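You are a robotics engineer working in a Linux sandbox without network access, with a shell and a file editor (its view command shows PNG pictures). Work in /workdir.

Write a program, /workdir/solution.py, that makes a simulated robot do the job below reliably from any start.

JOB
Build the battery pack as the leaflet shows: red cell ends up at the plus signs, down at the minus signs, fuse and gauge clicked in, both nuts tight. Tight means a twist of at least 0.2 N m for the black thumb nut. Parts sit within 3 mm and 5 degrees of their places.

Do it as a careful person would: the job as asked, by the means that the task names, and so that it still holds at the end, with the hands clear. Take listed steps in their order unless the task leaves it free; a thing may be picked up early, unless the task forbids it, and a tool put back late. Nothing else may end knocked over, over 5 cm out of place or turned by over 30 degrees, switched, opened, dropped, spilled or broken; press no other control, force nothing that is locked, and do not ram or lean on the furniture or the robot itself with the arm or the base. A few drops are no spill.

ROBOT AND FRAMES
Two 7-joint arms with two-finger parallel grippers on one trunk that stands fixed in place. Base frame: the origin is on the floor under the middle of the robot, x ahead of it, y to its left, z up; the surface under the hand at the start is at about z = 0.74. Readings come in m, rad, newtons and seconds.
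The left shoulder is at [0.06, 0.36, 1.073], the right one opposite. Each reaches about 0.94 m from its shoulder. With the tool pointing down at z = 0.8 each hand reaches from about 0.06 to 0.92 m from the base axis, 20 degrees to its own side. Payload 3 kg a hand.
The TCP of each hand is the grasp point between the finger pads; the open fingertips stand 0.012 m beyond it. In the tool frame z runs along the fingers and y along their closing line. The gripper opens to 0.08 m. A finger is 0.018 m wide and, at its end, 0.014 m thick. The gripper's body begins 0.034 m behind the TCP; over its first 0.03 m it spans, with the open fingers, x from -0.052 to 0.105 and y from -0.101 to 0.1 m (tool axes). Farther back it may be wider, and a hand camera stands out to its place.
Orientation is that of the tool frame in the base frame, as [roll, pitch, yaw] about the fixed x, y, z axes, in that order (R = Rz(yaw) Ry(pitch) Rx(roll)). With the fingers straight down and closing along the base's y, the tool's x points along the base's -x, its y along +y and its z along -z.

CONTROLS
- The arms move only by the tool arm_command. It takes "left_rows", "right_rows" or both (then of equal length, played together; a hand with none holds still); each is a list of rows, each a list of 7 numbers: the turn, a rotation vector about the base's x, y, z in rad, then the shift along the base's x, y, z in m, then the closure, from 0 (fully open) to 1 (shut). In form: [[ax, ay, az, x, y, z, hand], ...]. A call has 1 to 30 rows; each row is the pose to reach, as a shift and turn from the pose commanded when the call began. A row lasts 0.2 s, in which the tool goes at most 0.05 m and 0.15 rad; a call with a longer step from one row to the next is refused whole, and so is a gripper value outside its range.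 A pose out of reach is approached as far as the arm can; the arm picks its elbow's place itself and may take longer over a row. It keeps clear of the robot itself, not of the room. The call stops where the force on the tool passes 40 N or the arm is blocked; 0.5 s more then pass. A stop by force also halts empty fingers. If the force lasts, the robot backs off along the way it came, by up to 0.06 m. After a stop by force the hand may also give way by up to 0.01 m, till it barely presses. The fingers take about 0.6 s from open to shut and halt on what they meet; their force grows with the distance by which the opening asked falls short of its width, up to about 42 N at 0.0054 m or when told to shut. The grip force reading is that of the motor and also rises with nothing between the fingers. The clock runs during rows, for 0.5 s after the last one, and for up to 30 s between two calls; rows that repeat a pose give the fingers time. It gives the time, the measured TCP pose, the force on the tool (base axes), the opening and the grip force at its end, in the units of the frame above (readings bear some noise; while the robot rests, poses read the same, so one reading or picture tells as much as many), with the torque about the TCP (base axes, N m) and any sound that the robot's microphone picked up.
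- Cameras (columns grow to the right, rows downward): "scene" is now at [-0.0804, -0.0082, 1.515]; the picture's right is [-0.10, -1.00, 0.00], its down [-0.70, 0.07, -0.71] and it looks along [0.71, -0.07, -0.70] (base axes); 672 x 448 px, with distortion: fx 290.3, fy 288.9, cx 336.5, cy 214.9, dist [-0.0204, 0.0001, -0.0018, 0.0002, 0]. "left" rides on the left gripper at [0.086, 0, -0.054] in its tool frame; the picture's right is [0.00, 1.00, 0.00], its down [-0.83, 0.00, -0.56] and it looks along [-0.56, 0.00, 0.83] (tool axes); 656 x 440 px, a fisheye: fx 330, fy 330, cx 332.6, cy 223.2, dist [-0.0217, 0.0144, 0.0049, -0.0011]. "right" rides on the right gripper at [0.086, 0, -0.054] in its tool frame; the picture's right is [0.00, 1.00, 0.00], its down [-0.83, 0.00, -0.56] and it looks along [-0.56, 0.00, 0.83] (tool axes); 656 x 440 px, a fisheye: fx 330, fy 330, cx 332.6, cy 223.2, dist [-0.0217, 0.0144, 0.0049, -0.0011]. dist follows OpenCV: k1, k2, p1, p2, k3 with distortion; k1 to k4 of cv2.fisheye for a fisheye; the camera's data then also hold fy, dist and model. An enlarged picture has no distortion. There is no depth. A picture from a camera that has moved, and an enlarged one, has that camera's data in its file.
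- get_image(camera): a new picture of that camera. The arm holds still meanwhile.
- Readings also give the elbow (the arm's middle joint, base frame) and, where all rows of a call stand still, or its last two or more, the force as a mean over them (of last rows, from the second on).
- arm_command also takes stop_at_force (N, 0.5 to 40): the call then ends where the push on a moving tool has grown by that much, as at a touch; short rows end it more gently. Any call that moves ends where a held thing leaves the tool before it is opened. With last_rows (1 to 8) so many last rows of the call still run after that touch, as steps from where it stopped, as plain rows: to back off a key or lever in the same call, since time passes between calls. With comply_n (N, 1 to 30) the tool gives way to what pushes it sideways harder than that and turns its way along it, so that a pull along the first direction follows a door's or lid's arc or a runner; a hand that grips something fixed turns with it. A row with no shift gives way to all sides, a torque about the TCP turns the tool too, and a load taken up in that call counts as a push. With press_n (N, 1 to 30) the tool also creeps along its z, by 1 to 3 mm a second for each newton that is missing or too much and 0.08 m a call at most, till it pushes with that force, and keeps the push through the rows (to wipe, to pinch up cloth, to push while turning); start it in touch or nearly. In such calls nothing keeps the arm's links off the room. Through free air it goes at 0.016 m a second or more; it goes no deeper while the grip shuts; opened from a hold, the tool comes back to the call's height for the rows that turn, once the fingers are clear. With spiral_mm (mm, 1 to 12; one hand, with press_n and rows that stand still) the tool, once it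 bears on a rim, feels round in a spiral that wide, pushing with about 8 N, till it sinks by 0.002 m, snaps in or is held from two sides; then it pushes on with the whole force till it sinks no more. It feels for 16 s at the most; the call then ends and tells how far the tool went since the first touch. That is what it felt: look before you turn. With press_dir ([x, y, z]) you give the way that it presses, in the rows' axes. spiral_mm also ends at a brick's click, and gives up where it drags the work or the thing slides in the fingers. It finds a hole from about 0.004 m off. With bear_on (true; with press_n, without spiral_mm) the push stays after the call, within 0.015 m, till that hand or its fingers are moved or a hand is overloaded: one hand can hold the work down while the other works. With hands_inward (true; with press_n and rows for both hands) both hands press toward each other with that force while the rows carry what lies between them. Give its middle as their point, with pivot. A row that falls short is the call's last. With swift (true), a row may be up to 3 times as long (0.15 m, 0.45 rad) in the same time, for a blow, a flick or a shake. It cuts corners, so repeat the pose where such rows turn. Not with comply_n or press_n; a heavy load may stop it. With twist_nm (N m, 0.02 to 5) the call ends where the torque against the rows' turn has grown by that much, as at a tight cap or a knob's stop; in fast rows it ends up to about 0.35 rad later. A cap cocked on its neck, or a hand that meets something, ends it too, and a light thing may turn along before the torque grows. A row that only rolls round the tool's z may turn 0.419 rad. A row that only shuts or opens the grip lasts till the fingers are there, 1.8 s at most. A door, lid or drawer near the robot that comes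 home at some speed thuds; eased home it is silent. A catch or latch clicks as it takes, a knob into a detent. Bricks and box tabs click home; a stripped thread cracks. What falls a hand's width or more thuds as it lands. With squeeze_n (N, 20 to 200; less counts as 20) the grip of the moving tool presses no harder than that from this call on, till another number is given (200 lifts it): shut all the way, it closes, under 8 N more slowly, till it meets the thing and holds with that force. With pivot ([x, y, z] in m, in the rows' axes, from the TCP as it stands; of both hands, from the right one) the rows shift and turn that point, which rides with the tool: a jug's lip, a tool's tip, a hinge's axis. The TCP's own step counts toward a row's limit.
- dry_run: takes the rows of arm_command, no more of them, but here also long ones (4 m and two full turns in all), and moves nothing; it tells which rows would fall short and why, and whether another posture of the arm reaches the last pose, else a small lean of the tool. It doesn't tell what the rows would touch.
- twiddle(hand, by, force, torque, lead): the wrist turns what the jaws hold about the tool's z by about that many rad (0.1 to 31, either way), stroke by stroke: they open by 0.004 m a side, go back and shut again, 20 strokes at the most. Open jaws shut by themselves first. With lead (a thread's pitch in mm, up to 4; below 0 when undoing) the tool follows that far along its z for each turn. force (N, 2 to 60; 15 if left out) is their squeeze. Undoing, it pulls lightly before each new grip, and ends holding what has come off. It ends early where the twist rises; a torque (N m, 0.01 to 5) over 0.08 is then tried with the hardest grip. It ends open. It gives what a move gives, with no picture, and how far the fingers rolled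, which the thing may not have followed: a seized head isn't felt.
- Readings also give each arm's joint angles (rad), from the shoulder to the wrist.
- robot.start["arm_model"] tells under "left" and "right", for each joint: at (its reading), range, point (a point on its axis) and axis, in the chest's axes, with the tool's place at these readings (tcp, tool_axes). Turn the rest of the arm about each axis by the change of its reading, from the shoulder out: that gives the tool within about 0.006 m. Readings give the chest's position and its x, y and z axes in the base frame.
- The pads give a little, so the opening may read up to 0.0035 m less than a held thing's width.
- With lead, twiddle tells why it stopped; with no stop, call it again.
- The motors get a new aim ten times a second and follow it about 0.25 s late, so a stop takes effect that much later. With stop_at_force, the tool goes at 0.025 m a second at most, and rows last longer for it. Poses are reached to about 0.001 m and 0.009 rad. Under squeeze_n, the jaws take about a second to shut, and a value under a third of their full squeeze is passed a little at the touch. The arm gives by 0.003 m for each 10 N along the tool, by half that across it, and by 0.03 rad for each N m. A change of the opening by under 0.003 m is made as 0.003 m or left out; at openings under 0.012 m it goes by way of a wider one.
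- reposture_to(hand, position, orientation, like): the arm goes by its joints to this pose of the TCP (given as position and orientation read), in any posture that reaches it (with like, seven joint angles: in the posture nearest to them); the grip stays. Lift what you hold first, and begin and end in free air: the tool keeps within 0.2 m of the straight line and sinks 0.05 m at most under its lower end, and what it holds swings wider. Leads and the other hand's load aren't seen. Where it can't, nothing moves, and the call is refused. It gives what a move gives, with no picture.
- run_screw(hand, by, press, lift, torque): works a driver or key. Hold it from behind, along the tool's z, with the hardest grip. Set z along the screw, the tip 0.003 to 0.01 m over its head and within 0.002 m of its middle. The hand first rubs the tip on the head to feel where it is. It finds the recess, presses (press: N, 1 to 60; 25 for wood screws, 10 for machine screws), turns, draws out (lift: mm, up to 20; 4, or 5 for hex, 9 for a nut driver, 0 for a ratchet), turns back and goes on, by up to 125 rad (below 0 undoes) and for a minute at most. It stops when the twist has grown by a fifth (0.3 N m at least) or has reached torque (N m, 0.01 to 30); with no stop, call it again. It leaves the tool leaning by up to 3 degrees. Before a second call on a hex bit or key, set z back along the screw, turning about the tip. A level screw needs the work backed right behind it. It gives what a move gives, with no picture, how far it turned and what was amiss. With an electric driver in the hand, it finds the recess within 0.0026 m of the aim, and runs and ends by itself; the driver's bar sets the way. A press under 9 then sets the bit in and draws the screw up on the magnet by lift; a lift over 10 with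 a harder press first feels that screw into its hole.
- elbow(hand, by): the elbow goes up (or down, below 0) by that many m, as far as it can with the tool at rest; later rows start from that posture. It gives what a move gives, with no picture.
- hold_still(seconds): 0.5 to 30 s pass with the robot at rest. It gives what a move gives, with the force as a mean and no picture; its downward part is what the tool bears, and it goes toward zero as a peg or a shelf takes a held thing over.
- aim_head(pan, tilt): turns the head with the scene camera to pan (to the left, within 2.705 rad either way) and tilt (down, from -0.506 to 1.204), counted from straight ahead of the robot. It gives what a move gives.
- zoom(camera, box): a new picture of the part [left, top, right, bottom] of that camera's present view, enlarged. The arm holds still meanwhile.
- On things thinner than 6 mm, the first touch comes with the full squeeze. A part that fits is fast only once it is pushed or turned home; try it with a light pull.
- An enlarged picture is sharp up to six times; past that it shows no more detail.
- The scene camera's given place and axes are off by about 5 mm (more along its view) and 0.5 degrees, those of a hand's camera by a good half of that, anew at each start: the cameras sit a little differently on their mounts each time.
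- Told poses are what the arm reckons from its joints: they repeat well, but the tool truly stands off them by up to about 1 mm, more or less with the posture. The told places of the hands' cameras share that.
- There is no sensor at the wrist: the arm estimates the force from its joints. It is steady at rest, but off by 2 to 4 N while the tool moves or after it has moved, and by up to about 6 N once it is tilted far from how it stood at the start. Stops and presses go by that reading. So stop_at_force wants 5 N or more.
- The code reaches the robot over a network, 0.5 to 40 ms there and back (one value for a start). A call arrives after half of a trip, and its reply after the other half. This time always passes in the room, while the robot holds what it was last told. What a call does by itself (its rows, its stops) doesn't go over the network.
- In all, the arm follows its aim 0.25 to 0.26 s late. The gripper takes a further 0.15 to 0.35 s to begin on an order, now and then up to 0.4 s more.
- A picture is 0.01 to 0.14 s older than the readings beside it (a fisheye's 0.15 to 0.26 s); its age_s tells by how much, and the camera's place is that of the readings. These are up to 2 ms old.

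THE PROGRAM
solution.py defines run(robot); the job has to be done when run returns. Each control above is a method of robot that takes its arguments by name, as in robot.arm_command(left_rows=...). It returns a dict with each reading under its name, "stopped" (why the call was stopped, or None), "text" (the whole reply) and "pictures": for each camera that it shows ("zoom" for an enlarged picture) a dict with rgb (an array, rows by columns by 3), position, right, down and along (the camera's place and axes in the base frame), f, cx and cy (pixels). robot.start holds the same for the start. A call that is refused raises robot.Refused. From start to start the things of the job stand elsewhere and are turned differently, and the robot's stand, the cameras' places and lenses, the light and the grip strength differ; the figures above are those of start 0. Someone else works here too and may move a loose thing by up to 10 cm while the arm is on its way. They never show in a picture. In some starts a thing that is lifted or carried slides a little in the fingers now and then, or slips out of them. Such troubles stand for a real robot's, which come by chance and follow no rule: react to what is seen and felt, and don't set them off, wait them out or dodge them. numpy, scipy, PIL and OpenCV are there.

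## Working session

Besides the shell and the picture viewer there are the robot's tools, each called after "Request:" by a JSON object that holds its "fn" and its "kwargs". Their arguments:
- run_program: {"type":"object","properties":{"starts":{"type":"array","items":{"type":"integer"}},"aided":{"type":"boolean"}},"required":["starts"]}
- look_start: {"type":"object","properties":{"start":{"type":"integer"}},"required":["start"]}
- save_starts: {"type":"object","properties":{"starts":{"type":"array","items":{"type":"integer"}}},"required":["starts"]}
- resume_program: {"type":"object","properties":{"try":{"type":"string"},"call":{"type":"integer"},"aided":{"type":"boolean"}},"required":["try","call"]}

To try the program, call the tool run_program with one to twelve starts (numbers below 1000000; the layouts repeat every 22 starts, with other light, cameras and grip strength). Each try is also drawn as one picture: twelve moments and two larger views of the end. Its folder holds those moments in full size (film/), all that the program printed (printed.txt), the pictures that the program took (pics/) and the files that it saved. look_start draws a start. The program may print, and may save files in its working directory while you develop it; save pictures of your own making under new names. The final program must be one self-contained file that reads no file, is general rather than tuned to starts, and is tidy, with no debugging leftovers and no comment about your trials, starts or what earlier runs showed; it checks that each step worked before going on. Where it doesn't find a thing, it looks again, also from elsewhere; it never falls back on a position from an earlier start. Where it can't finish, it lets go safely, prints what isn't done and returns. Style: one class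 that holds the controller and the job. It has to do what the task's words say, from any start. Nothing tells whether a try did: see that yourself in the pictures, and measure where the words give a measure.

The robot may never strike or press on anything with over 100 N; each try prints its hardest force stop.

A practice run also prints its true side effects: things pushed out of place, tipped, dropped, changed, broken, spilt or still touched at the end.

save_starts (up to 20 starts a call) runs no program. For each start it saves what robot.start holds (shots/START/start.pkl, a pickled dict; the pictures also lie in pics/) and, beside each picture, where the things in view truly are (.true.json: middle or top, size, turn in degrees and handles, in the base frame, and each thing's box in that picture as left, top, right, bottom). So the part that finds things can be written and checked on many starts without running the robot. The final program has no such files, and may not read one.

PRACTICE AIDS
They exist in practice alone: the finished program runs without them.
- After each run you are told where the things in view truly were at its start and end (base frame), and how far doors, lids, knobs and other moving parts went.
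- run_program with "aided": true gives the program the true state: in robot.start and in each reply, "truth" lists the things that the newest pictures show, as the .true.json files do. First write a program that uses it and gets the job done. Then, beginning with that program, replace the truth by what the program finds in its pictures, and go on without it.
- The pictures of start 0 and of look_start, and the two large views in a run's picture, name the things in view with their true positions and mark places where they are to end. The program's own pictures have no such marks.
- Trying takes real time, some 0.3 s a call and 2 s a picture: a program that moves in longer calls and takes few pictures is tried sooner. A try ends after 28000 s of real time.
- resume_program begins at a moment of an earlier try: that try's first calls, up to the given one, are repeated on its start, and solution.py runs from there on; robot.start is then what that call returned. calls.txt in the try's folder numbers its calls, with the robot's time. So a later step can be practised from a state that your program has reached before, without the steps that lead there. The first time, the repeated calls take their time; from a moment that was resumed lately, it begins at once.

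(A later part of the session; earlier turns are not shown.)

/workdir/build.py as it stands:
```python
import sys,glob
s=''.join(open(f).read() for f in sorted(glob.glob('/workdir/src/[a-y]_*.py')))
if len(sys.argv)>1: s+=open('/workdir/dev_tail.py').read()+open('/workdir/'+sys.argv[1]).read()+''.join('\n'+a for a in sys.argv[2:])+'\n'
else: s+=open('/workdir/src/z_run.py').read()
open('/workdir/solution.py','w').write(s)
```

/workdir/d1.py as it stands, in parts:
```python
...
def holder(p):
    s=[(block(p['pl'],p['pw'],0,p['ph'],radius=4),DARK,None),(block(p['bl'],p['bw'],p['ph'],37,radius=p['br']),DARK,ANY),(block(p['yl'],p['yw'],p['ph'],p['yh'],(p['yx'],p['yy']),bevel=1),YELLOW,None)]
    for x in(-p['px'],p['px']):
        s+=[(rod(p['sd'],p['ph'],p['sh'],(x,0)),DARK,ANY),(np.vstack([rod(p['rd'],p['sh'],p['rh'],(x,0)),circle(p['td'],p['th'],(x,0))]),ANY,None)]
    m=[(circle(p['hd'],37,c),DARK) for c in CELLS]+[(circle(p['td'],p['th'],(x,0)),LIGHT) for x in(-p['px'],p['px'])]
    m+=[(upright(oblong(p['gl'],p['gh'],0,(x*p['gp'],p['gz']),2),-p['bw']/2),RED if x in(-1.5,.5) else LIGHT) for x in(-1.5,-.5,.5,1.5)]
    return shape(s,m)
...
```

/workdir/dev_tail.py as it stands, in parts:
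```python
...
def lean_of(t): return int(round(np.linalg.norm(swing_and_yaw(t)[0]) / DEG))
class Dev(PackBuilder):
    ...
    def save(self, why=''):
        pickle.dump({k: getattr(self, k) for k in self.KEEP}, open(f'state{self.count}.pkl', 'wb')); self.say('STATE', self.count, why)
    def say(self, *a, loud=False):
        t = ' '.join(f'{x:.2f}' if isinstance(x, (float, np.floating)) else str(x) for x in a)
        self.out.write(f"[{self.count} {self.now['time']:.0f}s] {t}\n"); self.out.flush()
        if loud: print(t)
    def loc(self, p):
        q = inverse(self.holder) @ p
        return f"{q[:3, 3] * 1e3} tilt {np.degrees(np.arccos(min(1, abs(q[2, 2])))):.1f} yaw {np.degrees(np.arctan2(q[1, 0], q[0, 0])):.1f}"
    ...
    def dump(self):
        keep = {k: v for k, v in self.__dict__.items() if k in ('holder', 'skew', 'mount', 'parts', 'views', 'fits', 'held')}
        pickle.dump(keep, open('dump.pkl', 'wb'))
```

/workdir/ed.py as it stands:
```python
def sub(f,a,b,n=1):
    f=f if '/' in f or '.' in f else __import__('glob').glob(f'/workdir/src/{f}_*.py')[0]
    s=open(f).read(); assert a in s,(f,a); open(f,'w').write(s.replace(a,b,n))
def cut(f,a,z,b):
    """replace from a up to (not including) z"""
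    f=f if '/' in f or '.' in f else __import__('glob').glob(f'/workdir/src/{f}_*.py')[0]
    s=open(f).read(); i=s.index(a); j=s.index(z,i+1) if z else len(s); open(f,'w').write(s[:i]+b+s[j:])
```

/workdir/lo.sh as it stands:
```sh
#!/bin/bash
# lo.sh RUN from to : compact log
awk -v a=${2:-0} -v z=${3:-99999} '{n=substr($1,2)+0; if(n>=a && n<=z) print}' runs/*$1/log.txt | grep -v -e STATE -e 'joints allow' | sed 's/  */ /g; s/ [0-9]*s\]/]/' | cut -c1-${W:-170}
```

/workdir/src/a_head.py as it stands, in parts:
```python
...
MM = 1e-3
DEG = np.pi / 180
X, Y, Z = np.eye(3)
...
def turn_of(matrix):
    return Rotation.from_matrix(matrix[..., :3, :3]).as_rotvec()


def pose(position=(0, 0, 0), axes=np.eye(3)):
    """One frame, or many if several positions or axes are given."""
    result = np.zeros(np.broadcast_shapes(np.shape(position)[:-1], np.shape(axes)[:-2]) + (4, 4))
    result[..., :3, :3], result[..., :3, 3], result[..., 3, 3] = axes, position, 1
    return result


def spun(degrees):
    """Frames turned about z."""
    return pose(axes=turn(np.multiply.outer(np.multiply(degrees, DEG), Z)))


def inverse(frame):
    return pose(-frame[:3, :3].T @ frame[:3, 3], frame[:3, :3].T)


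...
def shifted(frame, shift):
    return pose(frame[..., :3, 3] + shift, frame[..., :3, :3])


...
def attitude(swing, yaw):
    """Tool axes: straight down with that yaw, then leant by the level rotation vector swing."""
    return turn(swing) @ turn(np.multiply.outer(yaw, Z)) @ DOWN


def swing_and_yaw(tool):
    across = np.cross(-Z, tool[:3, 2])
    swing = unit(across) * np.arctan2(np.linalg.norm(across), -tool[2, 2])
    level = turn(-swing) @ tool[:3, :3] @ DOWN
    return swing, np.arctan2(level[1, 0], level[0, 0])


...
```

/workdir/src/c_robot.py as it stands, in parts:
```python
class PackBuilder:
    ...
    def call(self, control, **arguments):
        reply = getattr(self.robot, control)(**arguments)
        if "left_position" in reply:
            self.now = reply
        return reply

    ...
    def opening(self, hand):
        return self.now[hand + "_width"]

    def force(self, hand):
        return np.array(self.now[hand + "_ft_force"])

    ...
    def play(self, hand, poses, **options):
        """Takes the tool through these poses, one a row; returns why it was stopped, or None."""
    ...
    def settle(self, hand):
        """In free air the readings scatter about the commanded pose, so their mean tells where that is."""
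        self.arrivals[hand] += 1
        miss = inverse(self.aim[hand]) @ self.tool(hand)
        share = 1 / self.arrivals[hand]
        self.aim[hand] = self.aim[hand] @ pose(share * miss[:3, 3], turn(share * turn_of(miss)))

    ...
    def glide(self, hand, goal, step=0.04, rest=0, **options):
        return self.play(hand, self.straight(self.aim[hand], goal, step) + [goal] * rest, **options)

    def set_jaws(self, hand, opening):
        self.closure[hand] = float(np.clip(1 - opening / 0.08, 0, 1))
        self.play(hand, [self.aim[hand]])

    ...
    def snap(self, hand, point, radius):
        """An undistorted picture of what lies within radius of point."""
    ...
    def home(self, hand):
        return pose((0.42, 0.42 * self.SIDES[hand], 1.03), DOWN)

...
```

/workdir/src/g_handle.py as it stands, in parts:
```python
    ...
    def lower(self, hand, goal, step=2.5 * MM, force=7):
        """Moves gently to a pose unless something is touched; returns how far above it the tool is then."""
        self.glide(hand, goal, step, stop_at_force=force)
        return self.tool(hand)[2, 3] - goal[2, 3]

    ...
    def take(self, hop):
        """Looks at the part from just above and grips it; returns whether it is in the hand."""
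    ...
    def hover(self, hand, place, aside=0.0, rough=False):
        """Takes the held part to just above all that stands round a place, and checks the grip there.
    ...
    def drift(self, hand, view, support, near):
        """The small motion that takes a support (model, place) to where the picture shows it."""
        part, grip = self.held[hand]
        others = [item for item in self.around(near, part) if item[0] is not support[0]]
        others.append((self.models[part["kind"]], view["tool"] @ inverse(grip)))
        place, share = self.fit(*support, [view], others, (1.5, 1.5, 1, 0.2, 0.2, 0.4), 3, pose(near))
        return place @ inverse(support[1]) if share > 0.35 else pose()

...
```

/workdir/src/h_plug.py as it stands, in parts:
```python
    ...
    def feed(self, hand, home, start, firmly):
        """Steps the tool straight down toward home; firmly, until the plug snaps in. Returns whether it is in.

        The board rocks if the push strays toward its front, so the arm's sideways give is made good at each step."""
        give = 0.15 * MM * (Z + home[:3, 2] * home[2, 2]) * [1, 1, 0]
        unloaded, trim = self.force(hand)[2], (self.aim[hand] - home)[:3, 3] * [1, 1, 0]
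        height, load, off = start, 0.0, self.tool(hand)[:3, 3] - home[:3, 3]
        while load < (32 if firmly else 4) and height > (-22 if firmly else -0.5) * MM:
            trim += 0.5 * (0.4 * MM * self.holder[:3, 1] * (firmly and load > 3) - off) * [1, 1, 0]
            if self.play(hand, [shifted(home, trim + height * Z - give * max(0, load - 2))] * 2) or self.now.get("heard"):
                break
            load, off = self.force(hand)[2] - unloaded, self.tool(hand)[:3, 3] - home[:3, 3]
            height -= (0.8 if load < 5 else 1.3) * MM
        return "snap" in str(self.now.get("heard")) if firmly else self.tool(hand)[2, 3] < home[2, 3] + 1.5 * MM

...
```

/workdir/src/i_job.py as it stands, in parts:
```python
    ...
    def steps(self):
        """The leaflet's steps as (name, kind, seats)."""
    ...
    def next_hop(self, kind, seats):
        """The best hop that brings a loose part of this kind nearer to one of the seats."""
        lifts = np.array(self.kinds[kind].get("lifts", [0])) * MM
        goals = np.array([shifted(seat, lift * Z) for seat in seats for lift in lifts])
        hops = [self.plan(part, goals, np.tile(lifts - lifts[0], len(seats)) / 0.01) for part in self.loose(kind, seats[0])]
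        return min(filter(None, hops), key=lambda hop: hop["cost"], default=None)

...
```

```bash
cd /workdir; export OMP_NUM_THREADS=1; cat > /tmp/e.py <<'E'
import sys; sys.path.insert(0,'/workdir')
from ed import *
cut('h','        height, load, off = start','        return "snap"','''        height, load, off, free = start, 0.0, self.tool(hand)[:3, 3] - home[:3, 3], start
        while load < (24 if firmly else 4) and height > (-22 if firmly else -0.5) * MM:
            trim += 0.5 * (0.4 * MM * self.holder[:3, 1] * (firmly and load > 3) - off) * [1, 1, 0]
            if self.play(hand, [shifted(home, trim + height * Z - give * max(0, load - 2))] * 2) or self.now.get("heard"):
                break
            load, off = self.force(hand)[2] - unloaded, self.tool(hand)[:3, 3] - home[:3, 3]
            height -= (0.8 if load < 5 else 1.3) * MM
            free = off[2] if load < 5.5 else free
            if load > 14 and free - off[2] < 0.5 * MM:
                break
''')
E
python /tmp/e.py
cat > t9.py <<'E'
def run(robot):
    b=Dev(robot,'/workdir/runs/023_start8/state412.pkl')
    try:
        name,kind,seats=b.steps()[8]
        hop=b.next_hop(kind,seats); hand=hop['hand']
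        b.say('hop',hand,hop['purpose'],hop['cost'],lean_of(hop['take']),b.loc(hop['place']))
        assert b.take(hop)
        place=hop['place']
        view,height=b.hover(hand,place)
        tool=b.drift(hand,view,b.scenery[0],place[:3,3])@place@b.held[hand][1]
        b.glide(hand,shifted(tool,height*Z),0.02,rest=1); b.settle(hand)
        b.snap(hand,place[:3,3],0.03)
        b.save('above')
        b.lower(hand,shifted(tool,-6*MM*Z),1*MM,5)
        b.say('nut at',b.loc(b.tool(hand)@inverse(b.held[hand][1])))
        b.play(hand,[b.aim[hand]]*2); b.snap(hand,place[:3,3],0.03)
        b.save('on post')
        for k in range(3):
            r=b.call('twiddle',hand=hand,by=31.,force=15.,torque=0.3,lead=1.0)
            b.say(r['text']); b.say('nut at',b.loc(b.tool(hand)@inverse(b.held[hand][1])))
            b.snap(hand,place[:3,3],0.03)
            if r['stopped']: break
    except Exception: traceback.print_exc()
    b.save('end');b.dump()
E
python build.py t9.py
```

```text
(no output)
```

Request:
{"fn": "resume_program", "kwargs": {"try": "023_start8", "call": 412}}

```text
start 8: the program ran to its end; ended at 858 s after 19 calls; force stops 1, the hardest at 41 N; side effects: none; picture: runs/025_start8/film.png
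truly, at the start (base frame, m): pack cell middle [0.488, 0.271, 0.78], turned 107.0 degrees; pack cell middle [0.55, 0.231, 0.78], turned -90.0 degrees; pack cell middle [0.55, 0.177, 0.78], turned -90.0 degrees; pack cell middle [0.566, 0.097, 0.78], turned 4.0 degrees; pack cell middle [0.612, 0.285, 0.78], turned -90.0 degrees; pack cell middle [0.612, 0.231, 0.78], turned -90.0 degrees; pack cell middle [0.637, 0.164, 0.78], turned 173.0 degrees; pack cell middle [0.612, 0.123, 0.78], turned -90.0 degrees; cell frame middle [0.708, 0.204, 0.758], turned -90.0 degrees; link plate middle [0.585, 0.033, 0.753], turned -42.0 degrees; link plate middle [0.756, 0.071, 0.753], turned -91.0 degrees; protection board middle [0.532, -0.405, 0.758], turned 68.0 degrees; pack hood middle [0.728, -0.285, 0.764], turned -90.0 degrees; pack fuse middle [0.65, -0.25, 0.751], turned 49.0 degrees; gauge module middle [0.702, -0.393, 0.754], turned 70.0 degrees; black thumb nut middle [0.627, -0.329, 0.756], turned 28.0 degrees
truly, at the end (base frame, m): pack cell middle [0.664, -0.014, 0.786], turned 92.0 degrees; pack cell middle [0.687, -0.086, 0.786], turned -104.0 degrees; pack cell middle [0.664, -0.038, 0.786], turned -105.0 degrees; pack cell middle [0.664, -0.087, 0.786], turned -60.0 degrees; pack cell middle [0.664, -0.063, 0.786], turned 159.0 degrees; cell frame middle [0.676, -0.051, 0.818], turned 90.0 degrees; link plate middle [0.676, -0.027, 0.824], turned 90.0 degrees; link plate middle [0.676, -0.075, 0.824], turned -90.0 degrees; protection board middle [0.676, -0.051, 0.836], turned -90.0 degrees; pack hood middle [0.676, -0.05, 0.842], turned -90.0 degrees; pack fuse middle [0.666, -0.017, 0.843], turned 90.0 degrees; gauge module middle [0.665, -0.085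, 0.842], turned -90.0 degrees; black thumb nut middle [0.675, -0.112, 0.866], turned 1.0 degrees; black thumb nut middle [0.727, -0.444, 0.749], turned -111.0 degrees; cell cradle middle [0.675, -0.05, 0.806], turned -90.0 degrees; pack kit board middle [0.65, -0.05, 0.755], turned -90.0 degrees
```

```bash
cd /workdir; W=900 ./lo.sh 025_start8; cat runs/025_start8/printed.txt; cat vp.py | head -20
```

```text
[412] hop right goal 0.00 0 [ 62. -0. 115.5] tilt 0.0 yaw 90.0
[414] fit nut v 414 0.56 moved [0.1 1.1 0. ] [ 0. -0. 0.4]
[416] lower short 0.56 xy [0.7 0.3] F [1. 1.1 1.3]
[417] lower short 0.86 xy [0.5 0.3] F [1.4 1.3 0.9]
[418] jaws 0.00 -> 24.90
[420] grip nut v 420 best 0.56 n 15 moved [ 1.3 -0.3 -1.7] [0.2 0.4 0.2]
[420] fit holder v 420 0.75 moved [ 1.3 -0. 0.4] [ 0. -0.1 -0.1]
[423] lower STOP short 6.84 xy [-0.1 0. ] F [1.2 0.3 1. ]
[423] nut at [ 62.1 0.9 116.7] tilt 0.2 yaw 90.0
[426] reply: None {'fingers rolled': 18.5, 'strokes': 7}
[426] time: 758.5
left_position: [0.4198, 0.4195, 1.0305]
left_orientation: [3.141, -0.003, -3.137]
left_ft_force: [0.2, -0.7, -0.4]
left_mean force: [0.34, -0.72, -0.33]
left_ft_torque: [-0.16, 0.38, -0.02]
left_width: 0.08
left_grip_force: 0.0
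left_joint angles: [-0.037, -0.524, -0.126, 2.695, -0.077, 0.972, -0.096]
left_elbow: [-0.0272, 0.367, 1.388]
right_position: [0.6757, -0.1121, 0.8761]
right_orientation: [3.131, -0.007, 1.389]
right_ft_force: [0.2, 0.5, 0.1]
right_mean force: [0.03, 0.46, 0.01]
right_ft_torque: [0.0, 0.12, 0.07]
right_width: 0.0391
right_grip_force: 0.1
right_joint angles: [0.686, 0.609, -0.339, 1.763, 0.267, 0.803, 1.972]
right_elbow: [0.2672, -0.226, 1.2879]
chest position: [-0.0, -0.0, 1.073]
chest axes: [[1.0, 0.0, 0.0], [0.0, 1.0, 0.0], [0.0, 0.0, 1.0]]
head pan, tilt: [-0.185, 0.85]
stops so far: 1, the hardest at 41 N
fingers rolled: 18.5
strokes: 7
[426] nut at [ 60.2 1.1 113.5] tilt 0.8 yaw -70.6
[428] reply: None {'fingers rolled': 15.708, 'strokes': 6}
[428] time: 822.2
left_position: [0.4198, 0.4195, 1.0305]
left_orientation: [3.141, -0.003, -3.137]
left_ft_force: [0.2, -0.7, 0.7]
left_mean force: [0.32, -0.88, 0.67]
left_ft_torque: [-0.04, 0.14, -0.08]
left_width: 0.08
left_grip_force: 0.1
left_joint angles: [-0.037, -0.524, -0.126, 2.695, -0.077, 0.972, -0.096]
left_elbow: [-0.0272, 0.367, 1.388]
right_position: [0.6752, -0.1122, 0.8732]
right_orientation: [3.133, 0.0, 1.377]
right_ft_force: [-0.2, -0.6, -0.3]
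right_mean force: [-0.27, -0.47, -0.31]
right_ft_torque: [0.17, 0.06, 0.1]
right_width: 0.0391
right_grip_force: 0.2
right_joint angles: [0.637, 0.606, -0.283, 1.763, 0.216, 0.798, 2.016]
right_elbow: [0.271, -0.233, 1.288]
chest position: [-0.0, -0.0, 1.073]
chest axes: [[1.0, 0.0, 0.0], [0.0, 1.0, 0.0], [0.0, 0.0, 1.0]]
head pan, tilt: [-0.185, 0.85]
stops so far: 1, the hardest at 41 N
fingers rolled: 15.708
strokes: 6
[428] nut at [ 60.4 0.6 110.6] tilt 0.5 yaw -71.3
[430] reply: the twist at the wrist rose to the torque asked for {'fingers rolled': 3.665, 'strokes': 4}
[430] time: 858.2
left_position: [0.4198, 0.4195, 1.0305]
left_orientation: [3.141, -0.003, -3.137]
left_ft_force: [-0.4, -1.4, 0.3]
left_mean force: [-0.49, -1.52, 0.2]
left_ft_torque: [0.04, -0.05, -0.28]
left_width: 0.08
left_grip_force: 0.0
left_joint angles: [-0.037, -0.524, -0.126, 2.695, -0.077, 0.972, -0.096]
left_elbow: [-0.0272, 0.367, 1.388]
right_position: [0.6755, -0.1121, 0.8729]
right_orientation: [-3.141, 0.003, -2.335]
right_ft_force: [2.1, 0.6, -0.1]
right_mean force: [2.1, 0.65, 0.02]
right_ft_torque: [-0.14, 0.4, 0.02]
right_width: 0.0391
right_grip_force: 0.2
right_joint angles: [0.208, 0.597, 0.195, 1.761, -0.152, 0.794, -0.332]
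right_elbow: [0.2963, -0.2939, 1.2891]
chest position: [-0.0, -0.0, 1.073]
chest axes: [[1.0, 0.0, 0.0], [0.0, 1.0, 0.0], [0.0, 0.0, 1.0]]
head pan, tilt: [-0.185, 0.85]
stops so far: 1, the hardest at 41 N
fingers rolled: 3.665
strokes: 4
stopped: the twist at the wrist rose to the torque asked for
[430] nut at [ 63.6 -0.4 110.3] tilt 0.3 yaw 76.0
# vp.py RUN n,n,.. cols size : raw pictures by view number (or 'lastK')
exec(open('off.py').read())
D=loadrun(sys.argv[1]);a=sys.argv[2]
N=[v['number'] for v in D['views']][-int(a[4:]):] if a.startswith('last') else list(map(int,a.split(',')))
ims=[]
for n in N:
    im=(255*(getview(D,n)['rgb']/255.)**.7).astype(np.uint8);cv2.putText(im,str(n),(5,40),0,1.3,(255,255,0),2);ims.append(im)
sheet(ims,'v/a.png',int(sys.argv[3]),int(sys.argv[4]))
```

```bash
cd /workdir; export OMP_NUM_THREADS=1; python vp.py 025_start8 414,420,422,425,427,431 3 440; cat runs/025_start8/calls.txt | tail -22 | cut -c1-200
```

```text
410 673.9 s arm_command
411 675.6 s arm_command
412 675.6 s zoom
413 679.9 s arm_command
414 679.9 s zoom
415 680.7 s arm_command
416 682.8 s arm_command
417 684.3 s arm_command
418 685.5 s arm_command
419 688.4 s arm_command
420 688.4 s zoom
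421 689.9 s arm_command
422 689.9 s zoom
423 693.2 s arm_command
424 694.1 s arm_command
425 694.1 s zoom
426 758.5 s twiddle
427 758.5 s zoom
428 822.2 s twiddle
429 822.2 s zoom
430 858.2 s twiddle
431 858.2 s zoom
```

View /workdir/v/a.png

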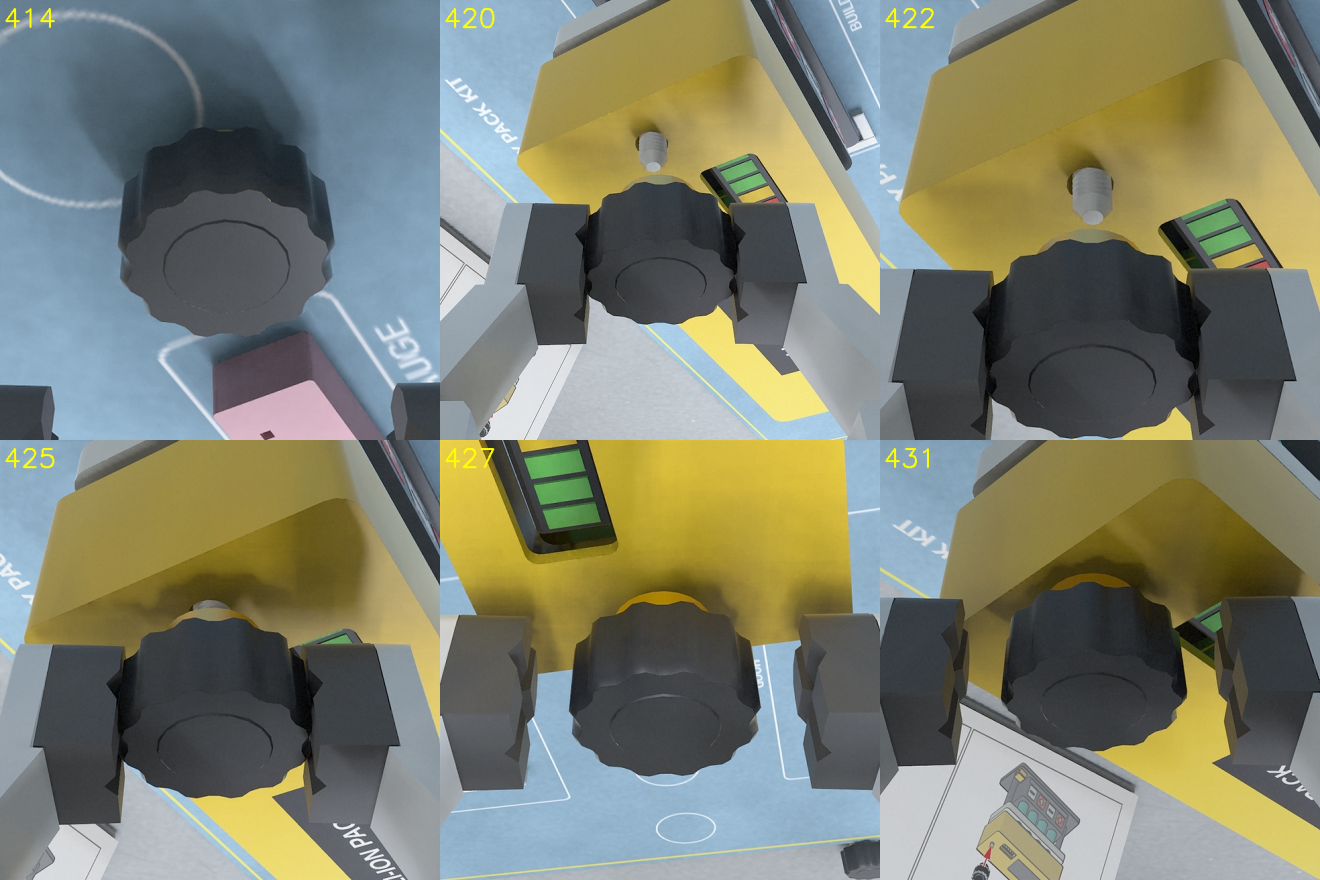

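```bash
cd /workdir; export OMP_NUM_THREADS=1; cat > t9.py <<'E'
def run(robot):
    b=Dev(robot,'/workdir/runs/025_start8/state431.pkl')
    hand='right'; b.aim[hand]=b.tool(hand); b.held[hand]=None
    def tr():
        r=b.call('get_image',camera='right')
        b.say('truth',[ (t['name'],{k:v for k,v in t.items() if k not in('name','box','size')}) for t in r['truth'] if any(s in t['name'] for s in('nut','cradle','hood'))])
    def st(w):
        b.say(w,'yaw',swing_and_yaw(b.tool(hand))[1]/DEG,'Tz',b.now['right_ft_torque'][2],'open',b.opening(hand)*1e3,'grip',b.now['right_grip_force'],'F',b.force(hand))
    try:
        tr(); st('start')
        b.set_jaws(hand,0); st('shut')
        for k in range(14):
            b.play(hand,[b.aim[hand]@spun(1.5)]*2); st('turn')
            if k%3==2: tr()
            if abs(b.now['right_ft_torque'][2])>0.9: break
        tr()
    except Exception: traceback.print_exc()
    b.save('end');b.dump()
E
python build.py t9.py
```

```text
(no output)
```

Request:
{"fn": "resume_program", "kwargs": {"try": "025_start8", "call": 431, "aided": true}}

```text
start 8: the program ran to its end; ended at 873 s after 21 calls; force stops 0; side effects: pack nut is still touched; picture: runs/026_start8/film.png
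truly, at the start (base frame, m): pack cell middle [0.488, 0.271, 0.78], turned 107.0 degrees; pack cell middle [0.55, 0.231, 0.78], turned -90.0 degrees; pack cell middle [0.55, 0.177, 0.78], turned -90.0 degrees; pack cell middle [0.566, 0.097, 0.78], turned 4.0 degrees; pack cell middle [0.612, 0.285, 0.78], turned -90.0 degrees; pack cell middle [0.612, 0.231, 0.78], turned -90.0 degrees; pack cell middle [0.637, 0.164, 0.78], turned 173.0 degrees; pack cell middle [0.612, 0.123, 0.78], turned -90.0 degrees; cell frame middle [0.708, 0.204, 0.758], turned -90.0 degrees; link plate middle [0.585, 0.033, 0.753], turned -42.0 degrees; link plate middle [0.756, 0.071, 0.753], turned -91.0 degrees; protection board middle [0.532, -0.405, 0.758], turned 68.0 degrees; pack hood middle [0.728, -0.285, 0.764], turned -90.0 degrees; pack fuse middle [0.65, -0.25, 0.751], turned 49.0 degrees; gauge module middle [0.702, -0.393, 0.754], turned 70.0 degrees; black thumb nut middle [0.627, -0.329, 0.756], turned 28.0 degrees
truly, at the end (base frame, m): pack cell middle [0.664, -0.014, 0.786], turned 92.0 degrees; pack cell middle [0.664, -0.038, 0.786], turned -105.0 degrees; pack cell middle [0.663, -0.087, 0.786], turned -60.0 degrees; pack cell middle [0.663, -0.062, 0.786], turned 158.0 degrees; cell frame middle [0.676, -0.051, 0.818], turned 90.0 degrees; protection board middle [0.676, -0.051, 0.836], turned -90.0 degrees; pack hood middle [0.676, -0.05, 0.842], turned -90.0 degrees; gauge module middle [0.665, -0.085, 0.842], turned -90.0 degrees; black thumb nut middle [0.675, -0.112, 0.866], turned -5.0 degrees; black thumb nut middle [0.727, -0.445, 0.749], turned -111.0 degrees; cell cradle middle [0.675, -0.05, 0.806], turned -90.0 degrees; pack kit board middle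 [0.65, -0.05, 0.755], turned -90.0 degrees; battery pack leaflet middle [0.958, -0.09, 0.873], turned -89.0 degrees
```

```bash
cd /workdir; W=600 ./lo.sh 026_start8; cat runs/026_start8/printed.txt
```

```text
[432] truth [('pack hood', {'centre': [0.676, -0.05, 0.842], 'yaw': -90.0, 'tilt': 0, 'foot_top_z': [0.826, 0.858]}), ('black thumb nut', {'centre': [0.675, -0.112, 0.866], 'yaw': 1.0, 'tilt': 0, 'foot_top_z': [0.858, 0.875]}), ('black thumb nut', {'centre': [0.727, -0.444, 0.749], 'yaw': -111.0, 'tilt': 9, 'foot_top_z': [0.739, 0.76]}), ('cell cradle', {'centre': [0.675, -0.05, 0.806], 'yaw': -90.0, 'tilt': 0, 'foot_top_z': [0.748, 0.865]})]
[432] start yaw 46.21 Tz 0.02 open 39.10 grip 0.20 F [ 2.1 0.6 -0.1]
[433] jaws 0.00 -> 25.20
[433] shut yaw 46.21 Tz 0.04 open 25.20 grip 35.30 F [2.2 0.4 0.1]
[434] turn yaw 45.01 Tz 0.18 open 25.20 grip 34.50 F [ 2.3 0.1 -0.6]
[435] turn yaw 43.29 Tz 0.07 open 25.20 grip 34.80 F [ 2.4 0.6 -0.3]
[436] turn yaw 41.97 Tz 0.13 open 25.20 grip 34.80 F [1.7 0.2 0.5]
[437] truth [('pack hood', {'centre': [0.676, -0.05, 0.842], 'yaw': -90.0, 'tilt': 0, 'foot_top_z': [0.826, 0.858]}), ('black thumb nut', {'centre': [0.675, -0.112, 0.866], 'yaw': 0.0, 'tilt': 0, 'foot_top_z': [0.858, 0.875]}), ('black thumb nut', {'centre': [0.727, -0.444, 0.749], 'yaw': -111.0, 'tilt': 9, 'foot_top_z': [0.739, 0.76]}), ('cell cradle', {'centre': [0.675, -0.05, 0.806], 'yaw': -90.0, 'tilt': 0, 'foot_top_z': [0.748, 0.865]})]
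[438] turn yaw 40.31 Tz 0.17 open 25.20 grip 35.40 F [0.3 0.4 0.2]
[439] turn yaw 38.71 Tz 0.17 open 24.90 grip 34.50 F [-0.1 -0.1 0.7]
[440] turn yaw 37.28 Tz 0.05 open 24.90 grip 34.90 F [-0.1 -0.9 0.9]
[441] truth [('pack hood', {'centre': [0.676, -0.05, 0.842], 'yaw': -90.0, 'tilt': 0, 'foot_top_z': [0.826, 0.858]}), ('black thumb nut', {'centre': [0.675, -0.112, 0.866], 'yaw': 0.0, 'tilt': 0, 'foot_top_z': [0.858, 0.875]}), ('black thumb nut', {'centre': [0.727, -0.444, 0.749], 'yaw': -111.0, 'tilt': 9, 'foot_top_z': [0.739, 0.76]}), ('cell cradle', {'centre': [0.675, -0.05, 0.806], 'yaw': -90.0, 'tilt': 0, 'foot_top_z': [0.748, 0.865]})]
[442] turn yaw 35.79 Tz 0.11 open 24.90 grip 35.10 F [ 0.2 -0.3 0.6]
[443] turn yaw 34.18 Tz 0.10 open 24.90 grip 34.60 F [ 1.2 -0.9 0.8]
[444] turn yaw 32.86 Tz 0.13 open 24.90 grip 34.50 F [ 1.7 -0.9 -0.4]
[445] truth [('pack hood', {'centre': [0.676, -0.05, 0.842], 'yaw': -90.0, 'tilt': 0, 'foot_top_z': [0.826, 0.858]}), ('black thumb nut', {'centre': [0.675, -0.112, 0.866], 'yaw': -1.0, 'tilt': 0, 'foot_top_z': [0.858, 0.875]}), ('black thumb nut', {'centre': [0.727, -0.444, 0.749], 'yaw': -111.0, 'tilt': 9, 'foot_top_z': [0.739, 0.76]}), ('cell cradle', {'centre': [0.675, -0.05, 0.806], 'yaw': -90.0, 'tilt': 0, 'foot_top_z': [0.748, 0.865]})]
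[446] turn yaw 31.32 Tz 0.18 open 24.90 grip 35.20 F [ 2.2 -1.5 -0.4]
[447] turn yaw 29.89 Tz 0.24 open 24.90 grip 35.20 F [ 1.4 -1.7 0. ]
[448] turn yaw 28.51 Tz 0.25 open 24.90 grip 34.70 F [ 1.1 -1.1 -0.3]
[449] truth [('pack hood', {'centre': [0.676, -0.05, 0.842], 'yaw': -90.0, 'tilt': 0, 'foot_top_z': [0.826, 0.858]}), ('black thumb nut', {'centre': [0.675, -0.112, 0.866], 'yaw': -3.0, 'tilt': 0, 'foot_top_z': [0.858, 0.875]}), ('black thumb nut', {'centre': [0.727, -0.445, 0.749], 'yaw': -111.0, 'tilt': 9, 'foot_top_z': [0.739, 0.76]}), ('cell cradle', {'centre': [0.675, -0.05, 0.806], 'yaw': -90.0, 'tilt': 0, 'foot_top_z': [0.748, 0.865]})]
[450] turn yaw 26.79 Tz 0.24 open 24.90 grip 35.50 F [ 1.4 -0.1 -0.8]
[451] turn yaw 25.47 Tz 0.31 open 24.90 grip 34.90 F [ 0.8 -0.1 0.1]
[452] truth [('pack hood', {'centre': [0.676, -0.05, 0.842], 'yaw': -90.0, 'tilt': 0, 'foot_top_z': [0.826, 0.858]}), ('black thumb nut', {'centre': [0.675, -0.112, 0.866], 'yaw': -5.0, 'tilt': 0, 'foot_top_z': [0.858, 0.875]}), ('black thumb nut', {'centre': [0.727, -0.445, 0.749], 'yaw': -111.0, 'tilt': 9, 'foot_top_z': [0.739, 0.76]}), ('cell cradle', {'centre': [0.675, -0.05, 0.806], 'yaw': -90.0, 'tilt': 0, 'foot_top_z': [0.748, 0.865]})]
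```

```bash
cd /workdir; export OMP_NUM_THREADS=1; cat > t9.py <<'E'
def run(robot):
    b=Dev(robot,'/workdir/runs/025_start8/state431.pkl')
    hand='right'; b.aim[hand]=b.tool(hand); b.held[hand]=None
    def tr():
        r=b.call('get_image',camera='right')
        return [(t['name'][-3:],t['yaw'],t['centre']) for t in r['truth'] if any(s in t['name'] for s in('nut','cradle')) and t['centre'][2]>.8]
    def st(w):
        T=[]
        for _ in range(4): b.play(hand,[b.aim[hand]]); T.append(b.now['right_ft_torque'][2])
        b.say(w,'yaw',swing_and_yaw(b.tool(hand))[1]/DEG,'Tz',np.mean(T),np.std(T),'open',b.opening(hand)*1e3,'F',b.force(hand),tr())
    try:
        st('start')
        b.set_jaws(hand,0); st('shut')
        for k in range(14):
            b.play(hand,[b.aim[hand]@spun(5)]*2); st('turn')
        b.set_jaws(hand,0.036); st('open'); b.set_jaws(hand,0);st('shut')
        for k in range(10):
            b.play(hand,[b.aim[hand]@spun(-5)]*2); st('back')
    except Exception: traceback.print_exc()
    b.save('end');b.dump()
E
python build.py t9.py
```

```text
(no output)
```

Request:
{"fn": "resume_program", "kwargs": {"try": "025_start8", "call": 431, "aided": true}}

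```text
start 8: the program ran to its end; ended at 965 s after 167 calls; force stops 0; side effects: pack nut is still touched; picture: runs/027_start8/film.png
truly, at the start (base frame, m): pack cell middle [0.488, 0.271, 0.78], turned 107.0 degrees; pack cell middle [0.55, 0.231, 0.78], turned -90.0 degrees; pack cell middle [0.55, 0.177, 0.78], turned -90.0 degrees; pack cell middle [0.566, 0.097, 0.78], turned 4.0 degrees; pack cell middle [0.612, 0.285, 0.78], turned -90.0 degrees; pack cell middle [0.612, 0.231, 0.78], turned -90.0 degrees; pack cell middle [0.637, 0.164, 0.78], turned 173.0 degrees; pack cell middle [0.612, 0.123, 0.78], turned -90.0 degrees; cell frame middle [0.708, 0.204, 0.758], turned -90.0 degrees; link plate middle [0.585, 0.033, 0.753], turned -42.0 degrees; link plate middle [0.756, 0.071, 0.753], turned -91.0 degrees; protection board middle [0.532, -0.405, 0.758], turned 68.0 degrees; pack hood middle [0.728, -0.285, 0.764], turned -90.0 degrees; pack fuse middle [0.65, -0.25, 0.751], turned 49.0 degrees; gauge module middle [0.702, -0.393, 0.754], turned 70.0 degrees; black thumb nut middle [0.627, -0.329, 0.756], turned 28.0 degrees
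truly, at the end (base frame, m): pack cell middle [0.663, -0.014, 0.786], turned 92.0 degrees; pack cell middle [0.664, -0.038, 0.786], turned -105.0 degrees; pack cell middle [0.663, -0.087, 0.786], turned -60.0 degrees; pack cell middle [0.663, -0.062, 0.786], turned 159.0 degrees; cell frame middle [0.675, -0.05, 0.818], turned 90.0 degrees; protection board middle [0.676, -0.051, 0.836], turned -90.0 degrees; pack hood middle [0.675, -0.05, 0.842], turned -90.0 degrees; gauge module middle [0.665, -0.085, 0.842], turned -90.0 degrees; black thumb nut middle [0.675, -0.112, 0.866], turned 33.0 degrees; black thumb nut middle [0.727, -0.445, 0.749], turned -111.0 degrees; cell cradle middle [0.675, -0.05, 0.806], turned -90.0 degrees; pack kit board middle [0.65, -0.05, 0.755], turned -90.0 degrees; battery pack leaflet middle [0.958, -0.09, 0.873], turned -89.0 degrees
```

```bash
cd /workdir; W=200 ./lo.sh 027_start8; cat runs/027_start8/printed.txt
```

```text
[436] start yaw 46.21 Tz 0.02 0.01 open 25.20 F [2. 0.6 0. ] [('nut', 1.0, [0.675, -0.112, 0.866]), ('dle', -90.0, [0.675, -0.05, 0.806])]
[437] jaws 0.00 -> 25.20
[442] shut yaw 46.21 Tz 0.02 0.01 open 25.20 F [2.1 0.7 0. ] [('nut', 1.0, [0.675, -0.112, 0.866]), ('dle', -90.0, [0.675, -0.05, 0.806])]
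[448] turn yaw 41.11 Tz 0.08 0.01 open 25.20 F [1.3 0.3 0.2] [('nut', 1.0, [0.675, -0.112, 0.866]), ('dle', -90.0, [0.675, -0.05, 0.806])]
[454] turn yaw 36.30 Tz 0.18 0.01 open 24.90 F [ 1.6 -0.7 -0.1] [('nut', 1.0, [0.675, -0.112, 0.866]), ('dle', -90.0, [0.675, -0.05, 0.806])]
[460] turn yaw 30.97 Tz 0.15 0.02 open 24.90 F [ 1.3 -0.2 1.3] [('nut', -1.0, [0.675, -0.112, 0.866]), ('dle', -90.0, [0.675, -0.05, 0.806])]
[466] turn yaw 26.28 Tz 0.16 0.02 open 24.90 F [-0.1 0.6 0.7] [('nut', -5.0, [0.675, -0.112, 0.866]), ('dle', -90.0, [0.675, -0.05, 0.806])]
[472] turn yaw 21.29 Tz 0.20 0.04 open 24.90 F [ 0.7 0.1 -0.9] [('nut', -9.0, [0.675, -0.112, 0.866]), ('dle', -90.0, [0.675, -0.05, 0.806])]
[478] turn yaw 16.31 Tz 0.19 0.09 open 24.90 F [ 0.6 -0.5 -0.4] [('nut', -13.0, [0.675, -0.112, 0.866]), ('dle', -90.0, [0.675, -0.05, 0.806])]
[484] turn yaw 11.32 Tz 0.21 0.03 open 24.90 F [ 0.3 -0.7 1.3] [('nut', -15.0, [0.675, -0.112, 0.866]), ('dle', -90.0, [0.675, -0.05, 0.806])]
[490] turn yaw 6.11 Tz 0.21 0.02 open 24.90 F [-0.3 0.6 0.2] [('nut', -15.0, [0.675, -0.112, 0.866]), ('dle', -90.0, [0.675, -0.05, 0.806])]
[496] turn yaw 1.29 Tz 0.15 0.03 open 24.90 F [ 0.1 -0.5 -0.3] [('nut', -15.0, [0.675, -0.112, 0.866]), ('dle', -90.0, [0.675, -0.05, 0.806])]
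[502] turn yaw -3.99 Tz 0.24 0.01 open 24.90 F [ 0. 0.1 -0.1] [('nut', -16.0, [0.675, -0.112, 0.866]), ('dle', -90.0, [0.675, -0.05, 0.806])]
[508] turn yaw -8.63 Tz 0.16 0.09 open 24.90 F [-0.1 -2.3 1.7] [('nut', -16.0, [0.675, -0.112, 0.866]), ('dle', -90.0, [0.675, -0.05, 0.806])]
[514] turn yaw -13.84 Tz 0.23 0.04 open 25.20 F [2.7 0.1 0.4] [('nut', -17.0, [0.675, -0.112, 0.866]), ('dle', -90.0, [0.675, -0.05, 0.806])]
[520] turn yaw -19.00 Tz 0.21 0.05 open 25.20 F [ 1.6 0. -0.2] [('nut', -17.0, [0.675, -0.112, 0.866]), ('dle', -90.0, [0.675, -0.05, 0.806])]
[526] turn yaw -24.10 Tz 0.10 0.01 open 25.20 F [0.8 0.1 0.8] [('nut', -17.0, [0.675, -0.112, 0.866]), ('dle', -90.0, [0.675, -0.05, 0.806])]
[527] jaws 36.00 -> 36.00
[532] open yaw -24.10 Tz 0.09 0.01 open 36.00 F [0.7 0.6 0.9] [('nut', -17.0, [0.675, -0.112, 0.866]), ('dle', -90.0, [0.675, -0.05, 0.806])]
[533] jaws 0.00 -> 25.20
[538] shut yaw -24.10 Tz 0.09 0.01 open 25.20 F [0.6 0.4 0.8] [('nut', -17.0, [0.675, -0.112, 0.866]), ('dle', -90.0, [0.675, -0.05, 0.806])]
[544] back yaw -19.23 Tz -0.07 0.02 open 25.20 F [1.3 0.1 0. ] [('nut', -12.0, [0.675, -0.112, 0.866]), ('dle', -90.0, [0.675, -0.05, 0.806])]
[550] back yaw -14.13 Tz -0.12 0.04 open 25.20 F [0.8 1.4 0.8] [('nut', -7.0, [0.675, -0.112, 0.866]), ('dle', -90.0, [0.675, -0.05, 0.806])]
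[556] back yaw -9.09 Tz -0.02 0.01 open 25.20 F [ 1.7 -0.2 2.2] [('nut', -2.0, [0.675, -0.112, 0.866]), ('dle', -90.0, [0.675, -0.05, 0.806])]
[562] back yaw -4.10 Tz 0.04 0.01 open 25.20 F [ 2.5 -0.7 -0.1] [('nut', 3.0, [0.675, -0.112, 0.866]), ('dle', -90.0, [0.675, -0.05, 0.806])]
[568] back yaw 0.84 Tz 0.03 0.02 open 25.20 F [ 1.4 -0.3 0.1] [('nut', 8.0, [0.675, -0.112, 0.866]), ('dle', -90.0, [0.675, -0.05, 0.806])]
[574] back yaw 5.82 Tz -0.01 0.02 open 25.20 F [ 0.7 -0.4 -0.5] [('nut', 13.0, [0.675, -0.112, 0.866]), ('dle', -90.0, [0.675, -0.05, 0.806])]
[580] back yaw 10.86 Tz -0.07 0.01 open 25.20 F [0.7 0.3 0.1] [('nut', 18.0, [0.675, -0.112, 0.866]), ('dle', -90.0, [0.675, -0.05, 0.806])]
[586] back yaw 15.73 Tz -0.10 0.01 open 25.20 F [ 0.4 -0.2 0.4] [('nut', 23.0, [0.675, -0.112, 0.866]), ('dle', -90.0, [0.675, -0.05, 0.806])]
[592] back yaw 20.89 Tz -0.11 0.00 open 25.20 F [ 1.9 0.3 -1. ] [('nut', 28.0, [0.675, -0.112, 0.866]), ('dle', -90.0, [0.675, -0.05, 0.806])]
[598] back yaw 26.10 Tz 0.01 0.02 open 25.20 F [ 0.7 -0.2 -1.9] [('nut', 33.0, [0.675, -0.112, 0.866]), ('dle', -90.0, [0.675, -0.05, 0.806])]
```

```bash
cd /workdir; export OMP_NUM_THREADS=1; cat > t9.py <<'E'
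def run(robot):
    b=Dev(robot,'/workdir/runs/025_start8/state431.pkl')
    hand='right'; b.aim[hand]=b.tool(hand); b.held[hand]=None
    np.set_printoptions(precision=2)
    def tr():
        r=b.call('get_image',camera='right')
        return [(t['yaw']) for t in r['truth'] if any(s in t['name'] for s in('nut','cradle')) and t['centre'][2]>.8]
    def sweep(w,step,n=12):
        T=[];Y=[]
        for k in range(n):
            b.play(hand,[b.aim[hand]@spun(step)]*2); T.append(b.now['right_ft_torque'][2]); Y.append(turn_of(inverse(b.aim[hand])@b.tool(hand))[2]/DEG)
        b.say(w,np.array(T),'mean',np.mean(T[4:]),'lag',np.mean(Y[4:]),'grip',b.now['right_grip_force'],tr())
    try:
        for _ in range(2): sweep('free+',6); sweep('free-',-6)
        for _ in range(2):
            b.set_jaws(hand,0); sweep('shut+',6); b.set_jaws(hand,.036); sweep('free-',-6)
        r=b.call('twiddle',hand=hand,by=3.,force=60.,torque=1.0); b.say(r['stopped'],tr())
        r=b.call('twiddle',hand=hand,by=3.,force=60.,torque=.3); b.say(r['stopped'],tr())
        b.aim[hand]=b.tool(hand); b.closure[hand]=.55
        z=b.aim[hand][2,3]; b.say('z',z*1e3)
        b.glide(hand,pose(b.aim[hand][:3,3],attitude(np.zeros(3),46*DEG)))
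        for dz in (-2,5):
            b.glide(hand,shifted(b.aim[hand],dz*MM*Z)); b.set_jaws(hand,0); sweep('shut+ dz',6); b.set_jaws(hand,.036); sweep('free-',-6)
    except Exception: traceback.print_exc()
    b.save('end');b.dump()
E
python build.py t9.py
```

```text
(no output)
```

Request:
{"fn": "resume_program", "kwargs": {"try": "025_start8", "call": 431, "aided": true}}

```text
start 8: the program ran to its end; ended at 1034 s after 171 calls; force stops 0; side effects: none; picture: runs/028_start8/film.png
truly, at the start (base frame, m): pack cell middle [0.488, 0.271, 0.78], turned 107.0 degrees; pack cell middle [0.55, 0.231, 0.78], turned -90.0 degrees; pack cell middle [0.55, 0.177, 0.78], turned -90.0 degrees; pack cell middle [0.566, 0.097, 0.78], turned 4.0 degrees; pack cell middle [0.612, 0.285, 0.78], turned -90.0 degrees; pack cell middle [0.612, 0.231, 0.78], turned -90.0 degrees; pack cell middle [0.637, 0.164, 0.78], turned 173.0 degrees; pack cell middle [0.612, 0.123, 0.78], turned -90.0 degrees; cell frame middle [0.708, 0.204, 0.758], turned -90.0 degrees; link plate middle [0.585, 0.033, 0.753], turned -42.0 degrees; link plate middle [0.756, 0.071, 0.753], turned -91.0 degrees; protection board middle [0.532, -0.405, 0.758], turned 68.0 degrees; pack hood middle [0.728, -0.285, 0.764], turned -90.0 degrees; pack fuse middle [0.65, -0.25, 0.751], turned 49.0 degrees; gauge module middle [0.702, -0.393, 0.754], turned 70.0 degrees; black thumb nut middle [0.627, -0.329, 0.756], turned 28.0 degrees
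truly, at the end (base frame, m): pack cell middle [0.663, -0.014, 0.786], turned 93.0 degrees; pack cell middle [0.663, -0.038, 0.786], turned -104.0 degrees; pack cell middle [0.663, -0.086, 0.786], turned -59.0 degrees; pack cell middle [0.663, -0.062, 0.786], turned 159.0 degrees; cell frame middle [0.676, -0.05, 0.818], turned 90.0 degrees; protection board middle [0.676, -0.051, 0.836], turned -90.0 degrees; pack hood middle [0.676, -0.05, 0.842], turned -90.0 degrees; gauge module middle [0.665, -0.084, 0.842], turned -90.0 degrees; black thumb nut middle [0.675, -0.112, 0.866], turned -24.0 degrees; black thumb nut middle [0.727, -0.445, 0.749], turned -111.0 degrees; cell cradle middle [0.675, -0.05, 0.806], turned -90.0 degrees; pack kit board middle [0.65, -0.05, 0.755], turned -90.0 degrees; battery pack leaflet middle [0.958, -0.09, 0.873], turned -89.0 degrees
```

```bash
cd /workdir; W=200 ./lo.sh 028_start8; cat runs/028_start8/printed.txt
```

```text
[444] free+ [0.07 0.18 0.14 0.31 0.41 0.41 0.18 0.22 0.33 0.15 0.09 0.31] mean 0.26 lag -0.08 grip 34.60 [-16.0, -90.0]
[457] free- [-0.17 -0.13 -0.02 -0.04 -0.03 -0.03 0.08 0.07 0.06 0.09 -0.03 -0.01] mean 0.03 lag 0.29 grip 35.50 [55.0, -90.0]
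[470] free+ [0.08 0.08 0.04 0.13 0.06 0.16 0.11 0.08 0.07 0.28 0.36 0.34] mean 0.18 lag -0.09 grip 35.10 [-10.0, -90.0]
[483] free- [-0.13 -0.06 -0.06 -0.05 0.05 -0.04 0.03 0.11 0.07 0.02 0.06 0.13] mean 0.05 lag 0.37 grip 34.80 [56.0, -90.0]
[484] jaws 0.00 -> 24.90
[497] shut+ [-0.01 0.04 0.1 0.08 0.05 0.07 0.11 0.17 0.22 0.34 0.36 0.31] mean 0.20 lag -0.10 grip 35.30 [-10.0, -90.0]
[498] jaws 36.00 -> 36.00
[511] free- [0.13 0.13 0.06 0.05 0.05 0.02 0. 0.1 0.06 0. 0.02 0.13] mean 0.05 lag 0.26 grip 0.10 [-10.0, -90.0]
[512] jaws 0.00 -> 24.90
[525] shut+ [0.29 0.25 0.22 0.22 0.39 0.25 0.15 0.24 0.33 0.16 0.16 0.2 ] mean 0.23 lag -0.15 grip 35.10 [-16.0, -90.0]
[526] jaws 36.00 -> 36.00
[539] free- [ 0.08 0.04 0.01 0.05 -0.02 -0.02 -0.01 -0.05 0.05 0.01 0.04 0.07] mean 0.01 lag 0.20 grip 0.10 [-16.0, -90.0]
[540] reply: None {'fingers rolled': 3.002, 'strokes': 3}
[541] None [-19.0, -90.0]
[542] reply: the twist at the wrist rose to the torque asked for {'fingers rolled': 0.035, 'strokes': 2}
[543] the twist at the wrist rose to the torque asked for [-19.0, -90.0]
[543] z 873.50
[546] jaws 0.00 -> 24.90
[559] shut+ dz [0.25 0.33 0.34 0.28 0.16 0.45 0.24 0.16 0.24 0.35 0.29 0.17] mean 0.26 lag -0.34 grip 35.30 [-21.0, -90.0]
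[560] jaws 36.00 -> 36.00
[573] free- [0.17 0.04 0. 0.07 0.02 0.1 0.06 0.04 0.07 0.02 0.01 0.07] mean 0.05 lag 0.06 grip 0.00 [-21.0, -90.0]
[575] jaws 0.00 -> 24.90
[588] shut+ dz [0.21 0.28 0.31 0.22 0.14 0.2 0.1 0.15 0.15 0.3 0.22 0.14] mean 0.17 lag -0.34 grip 34.70 [-24.0, -90.0]
[589] jaws 36.00 -> 36.00
[602] free- [-0.06 -0.06 0.05 0.03 0. -0.01 0.08 0.06 -0.01 -0.03 0.01 0.02] mean 0.01 lag 0.01 grip 0.10 [-24.0, -90.0]
```

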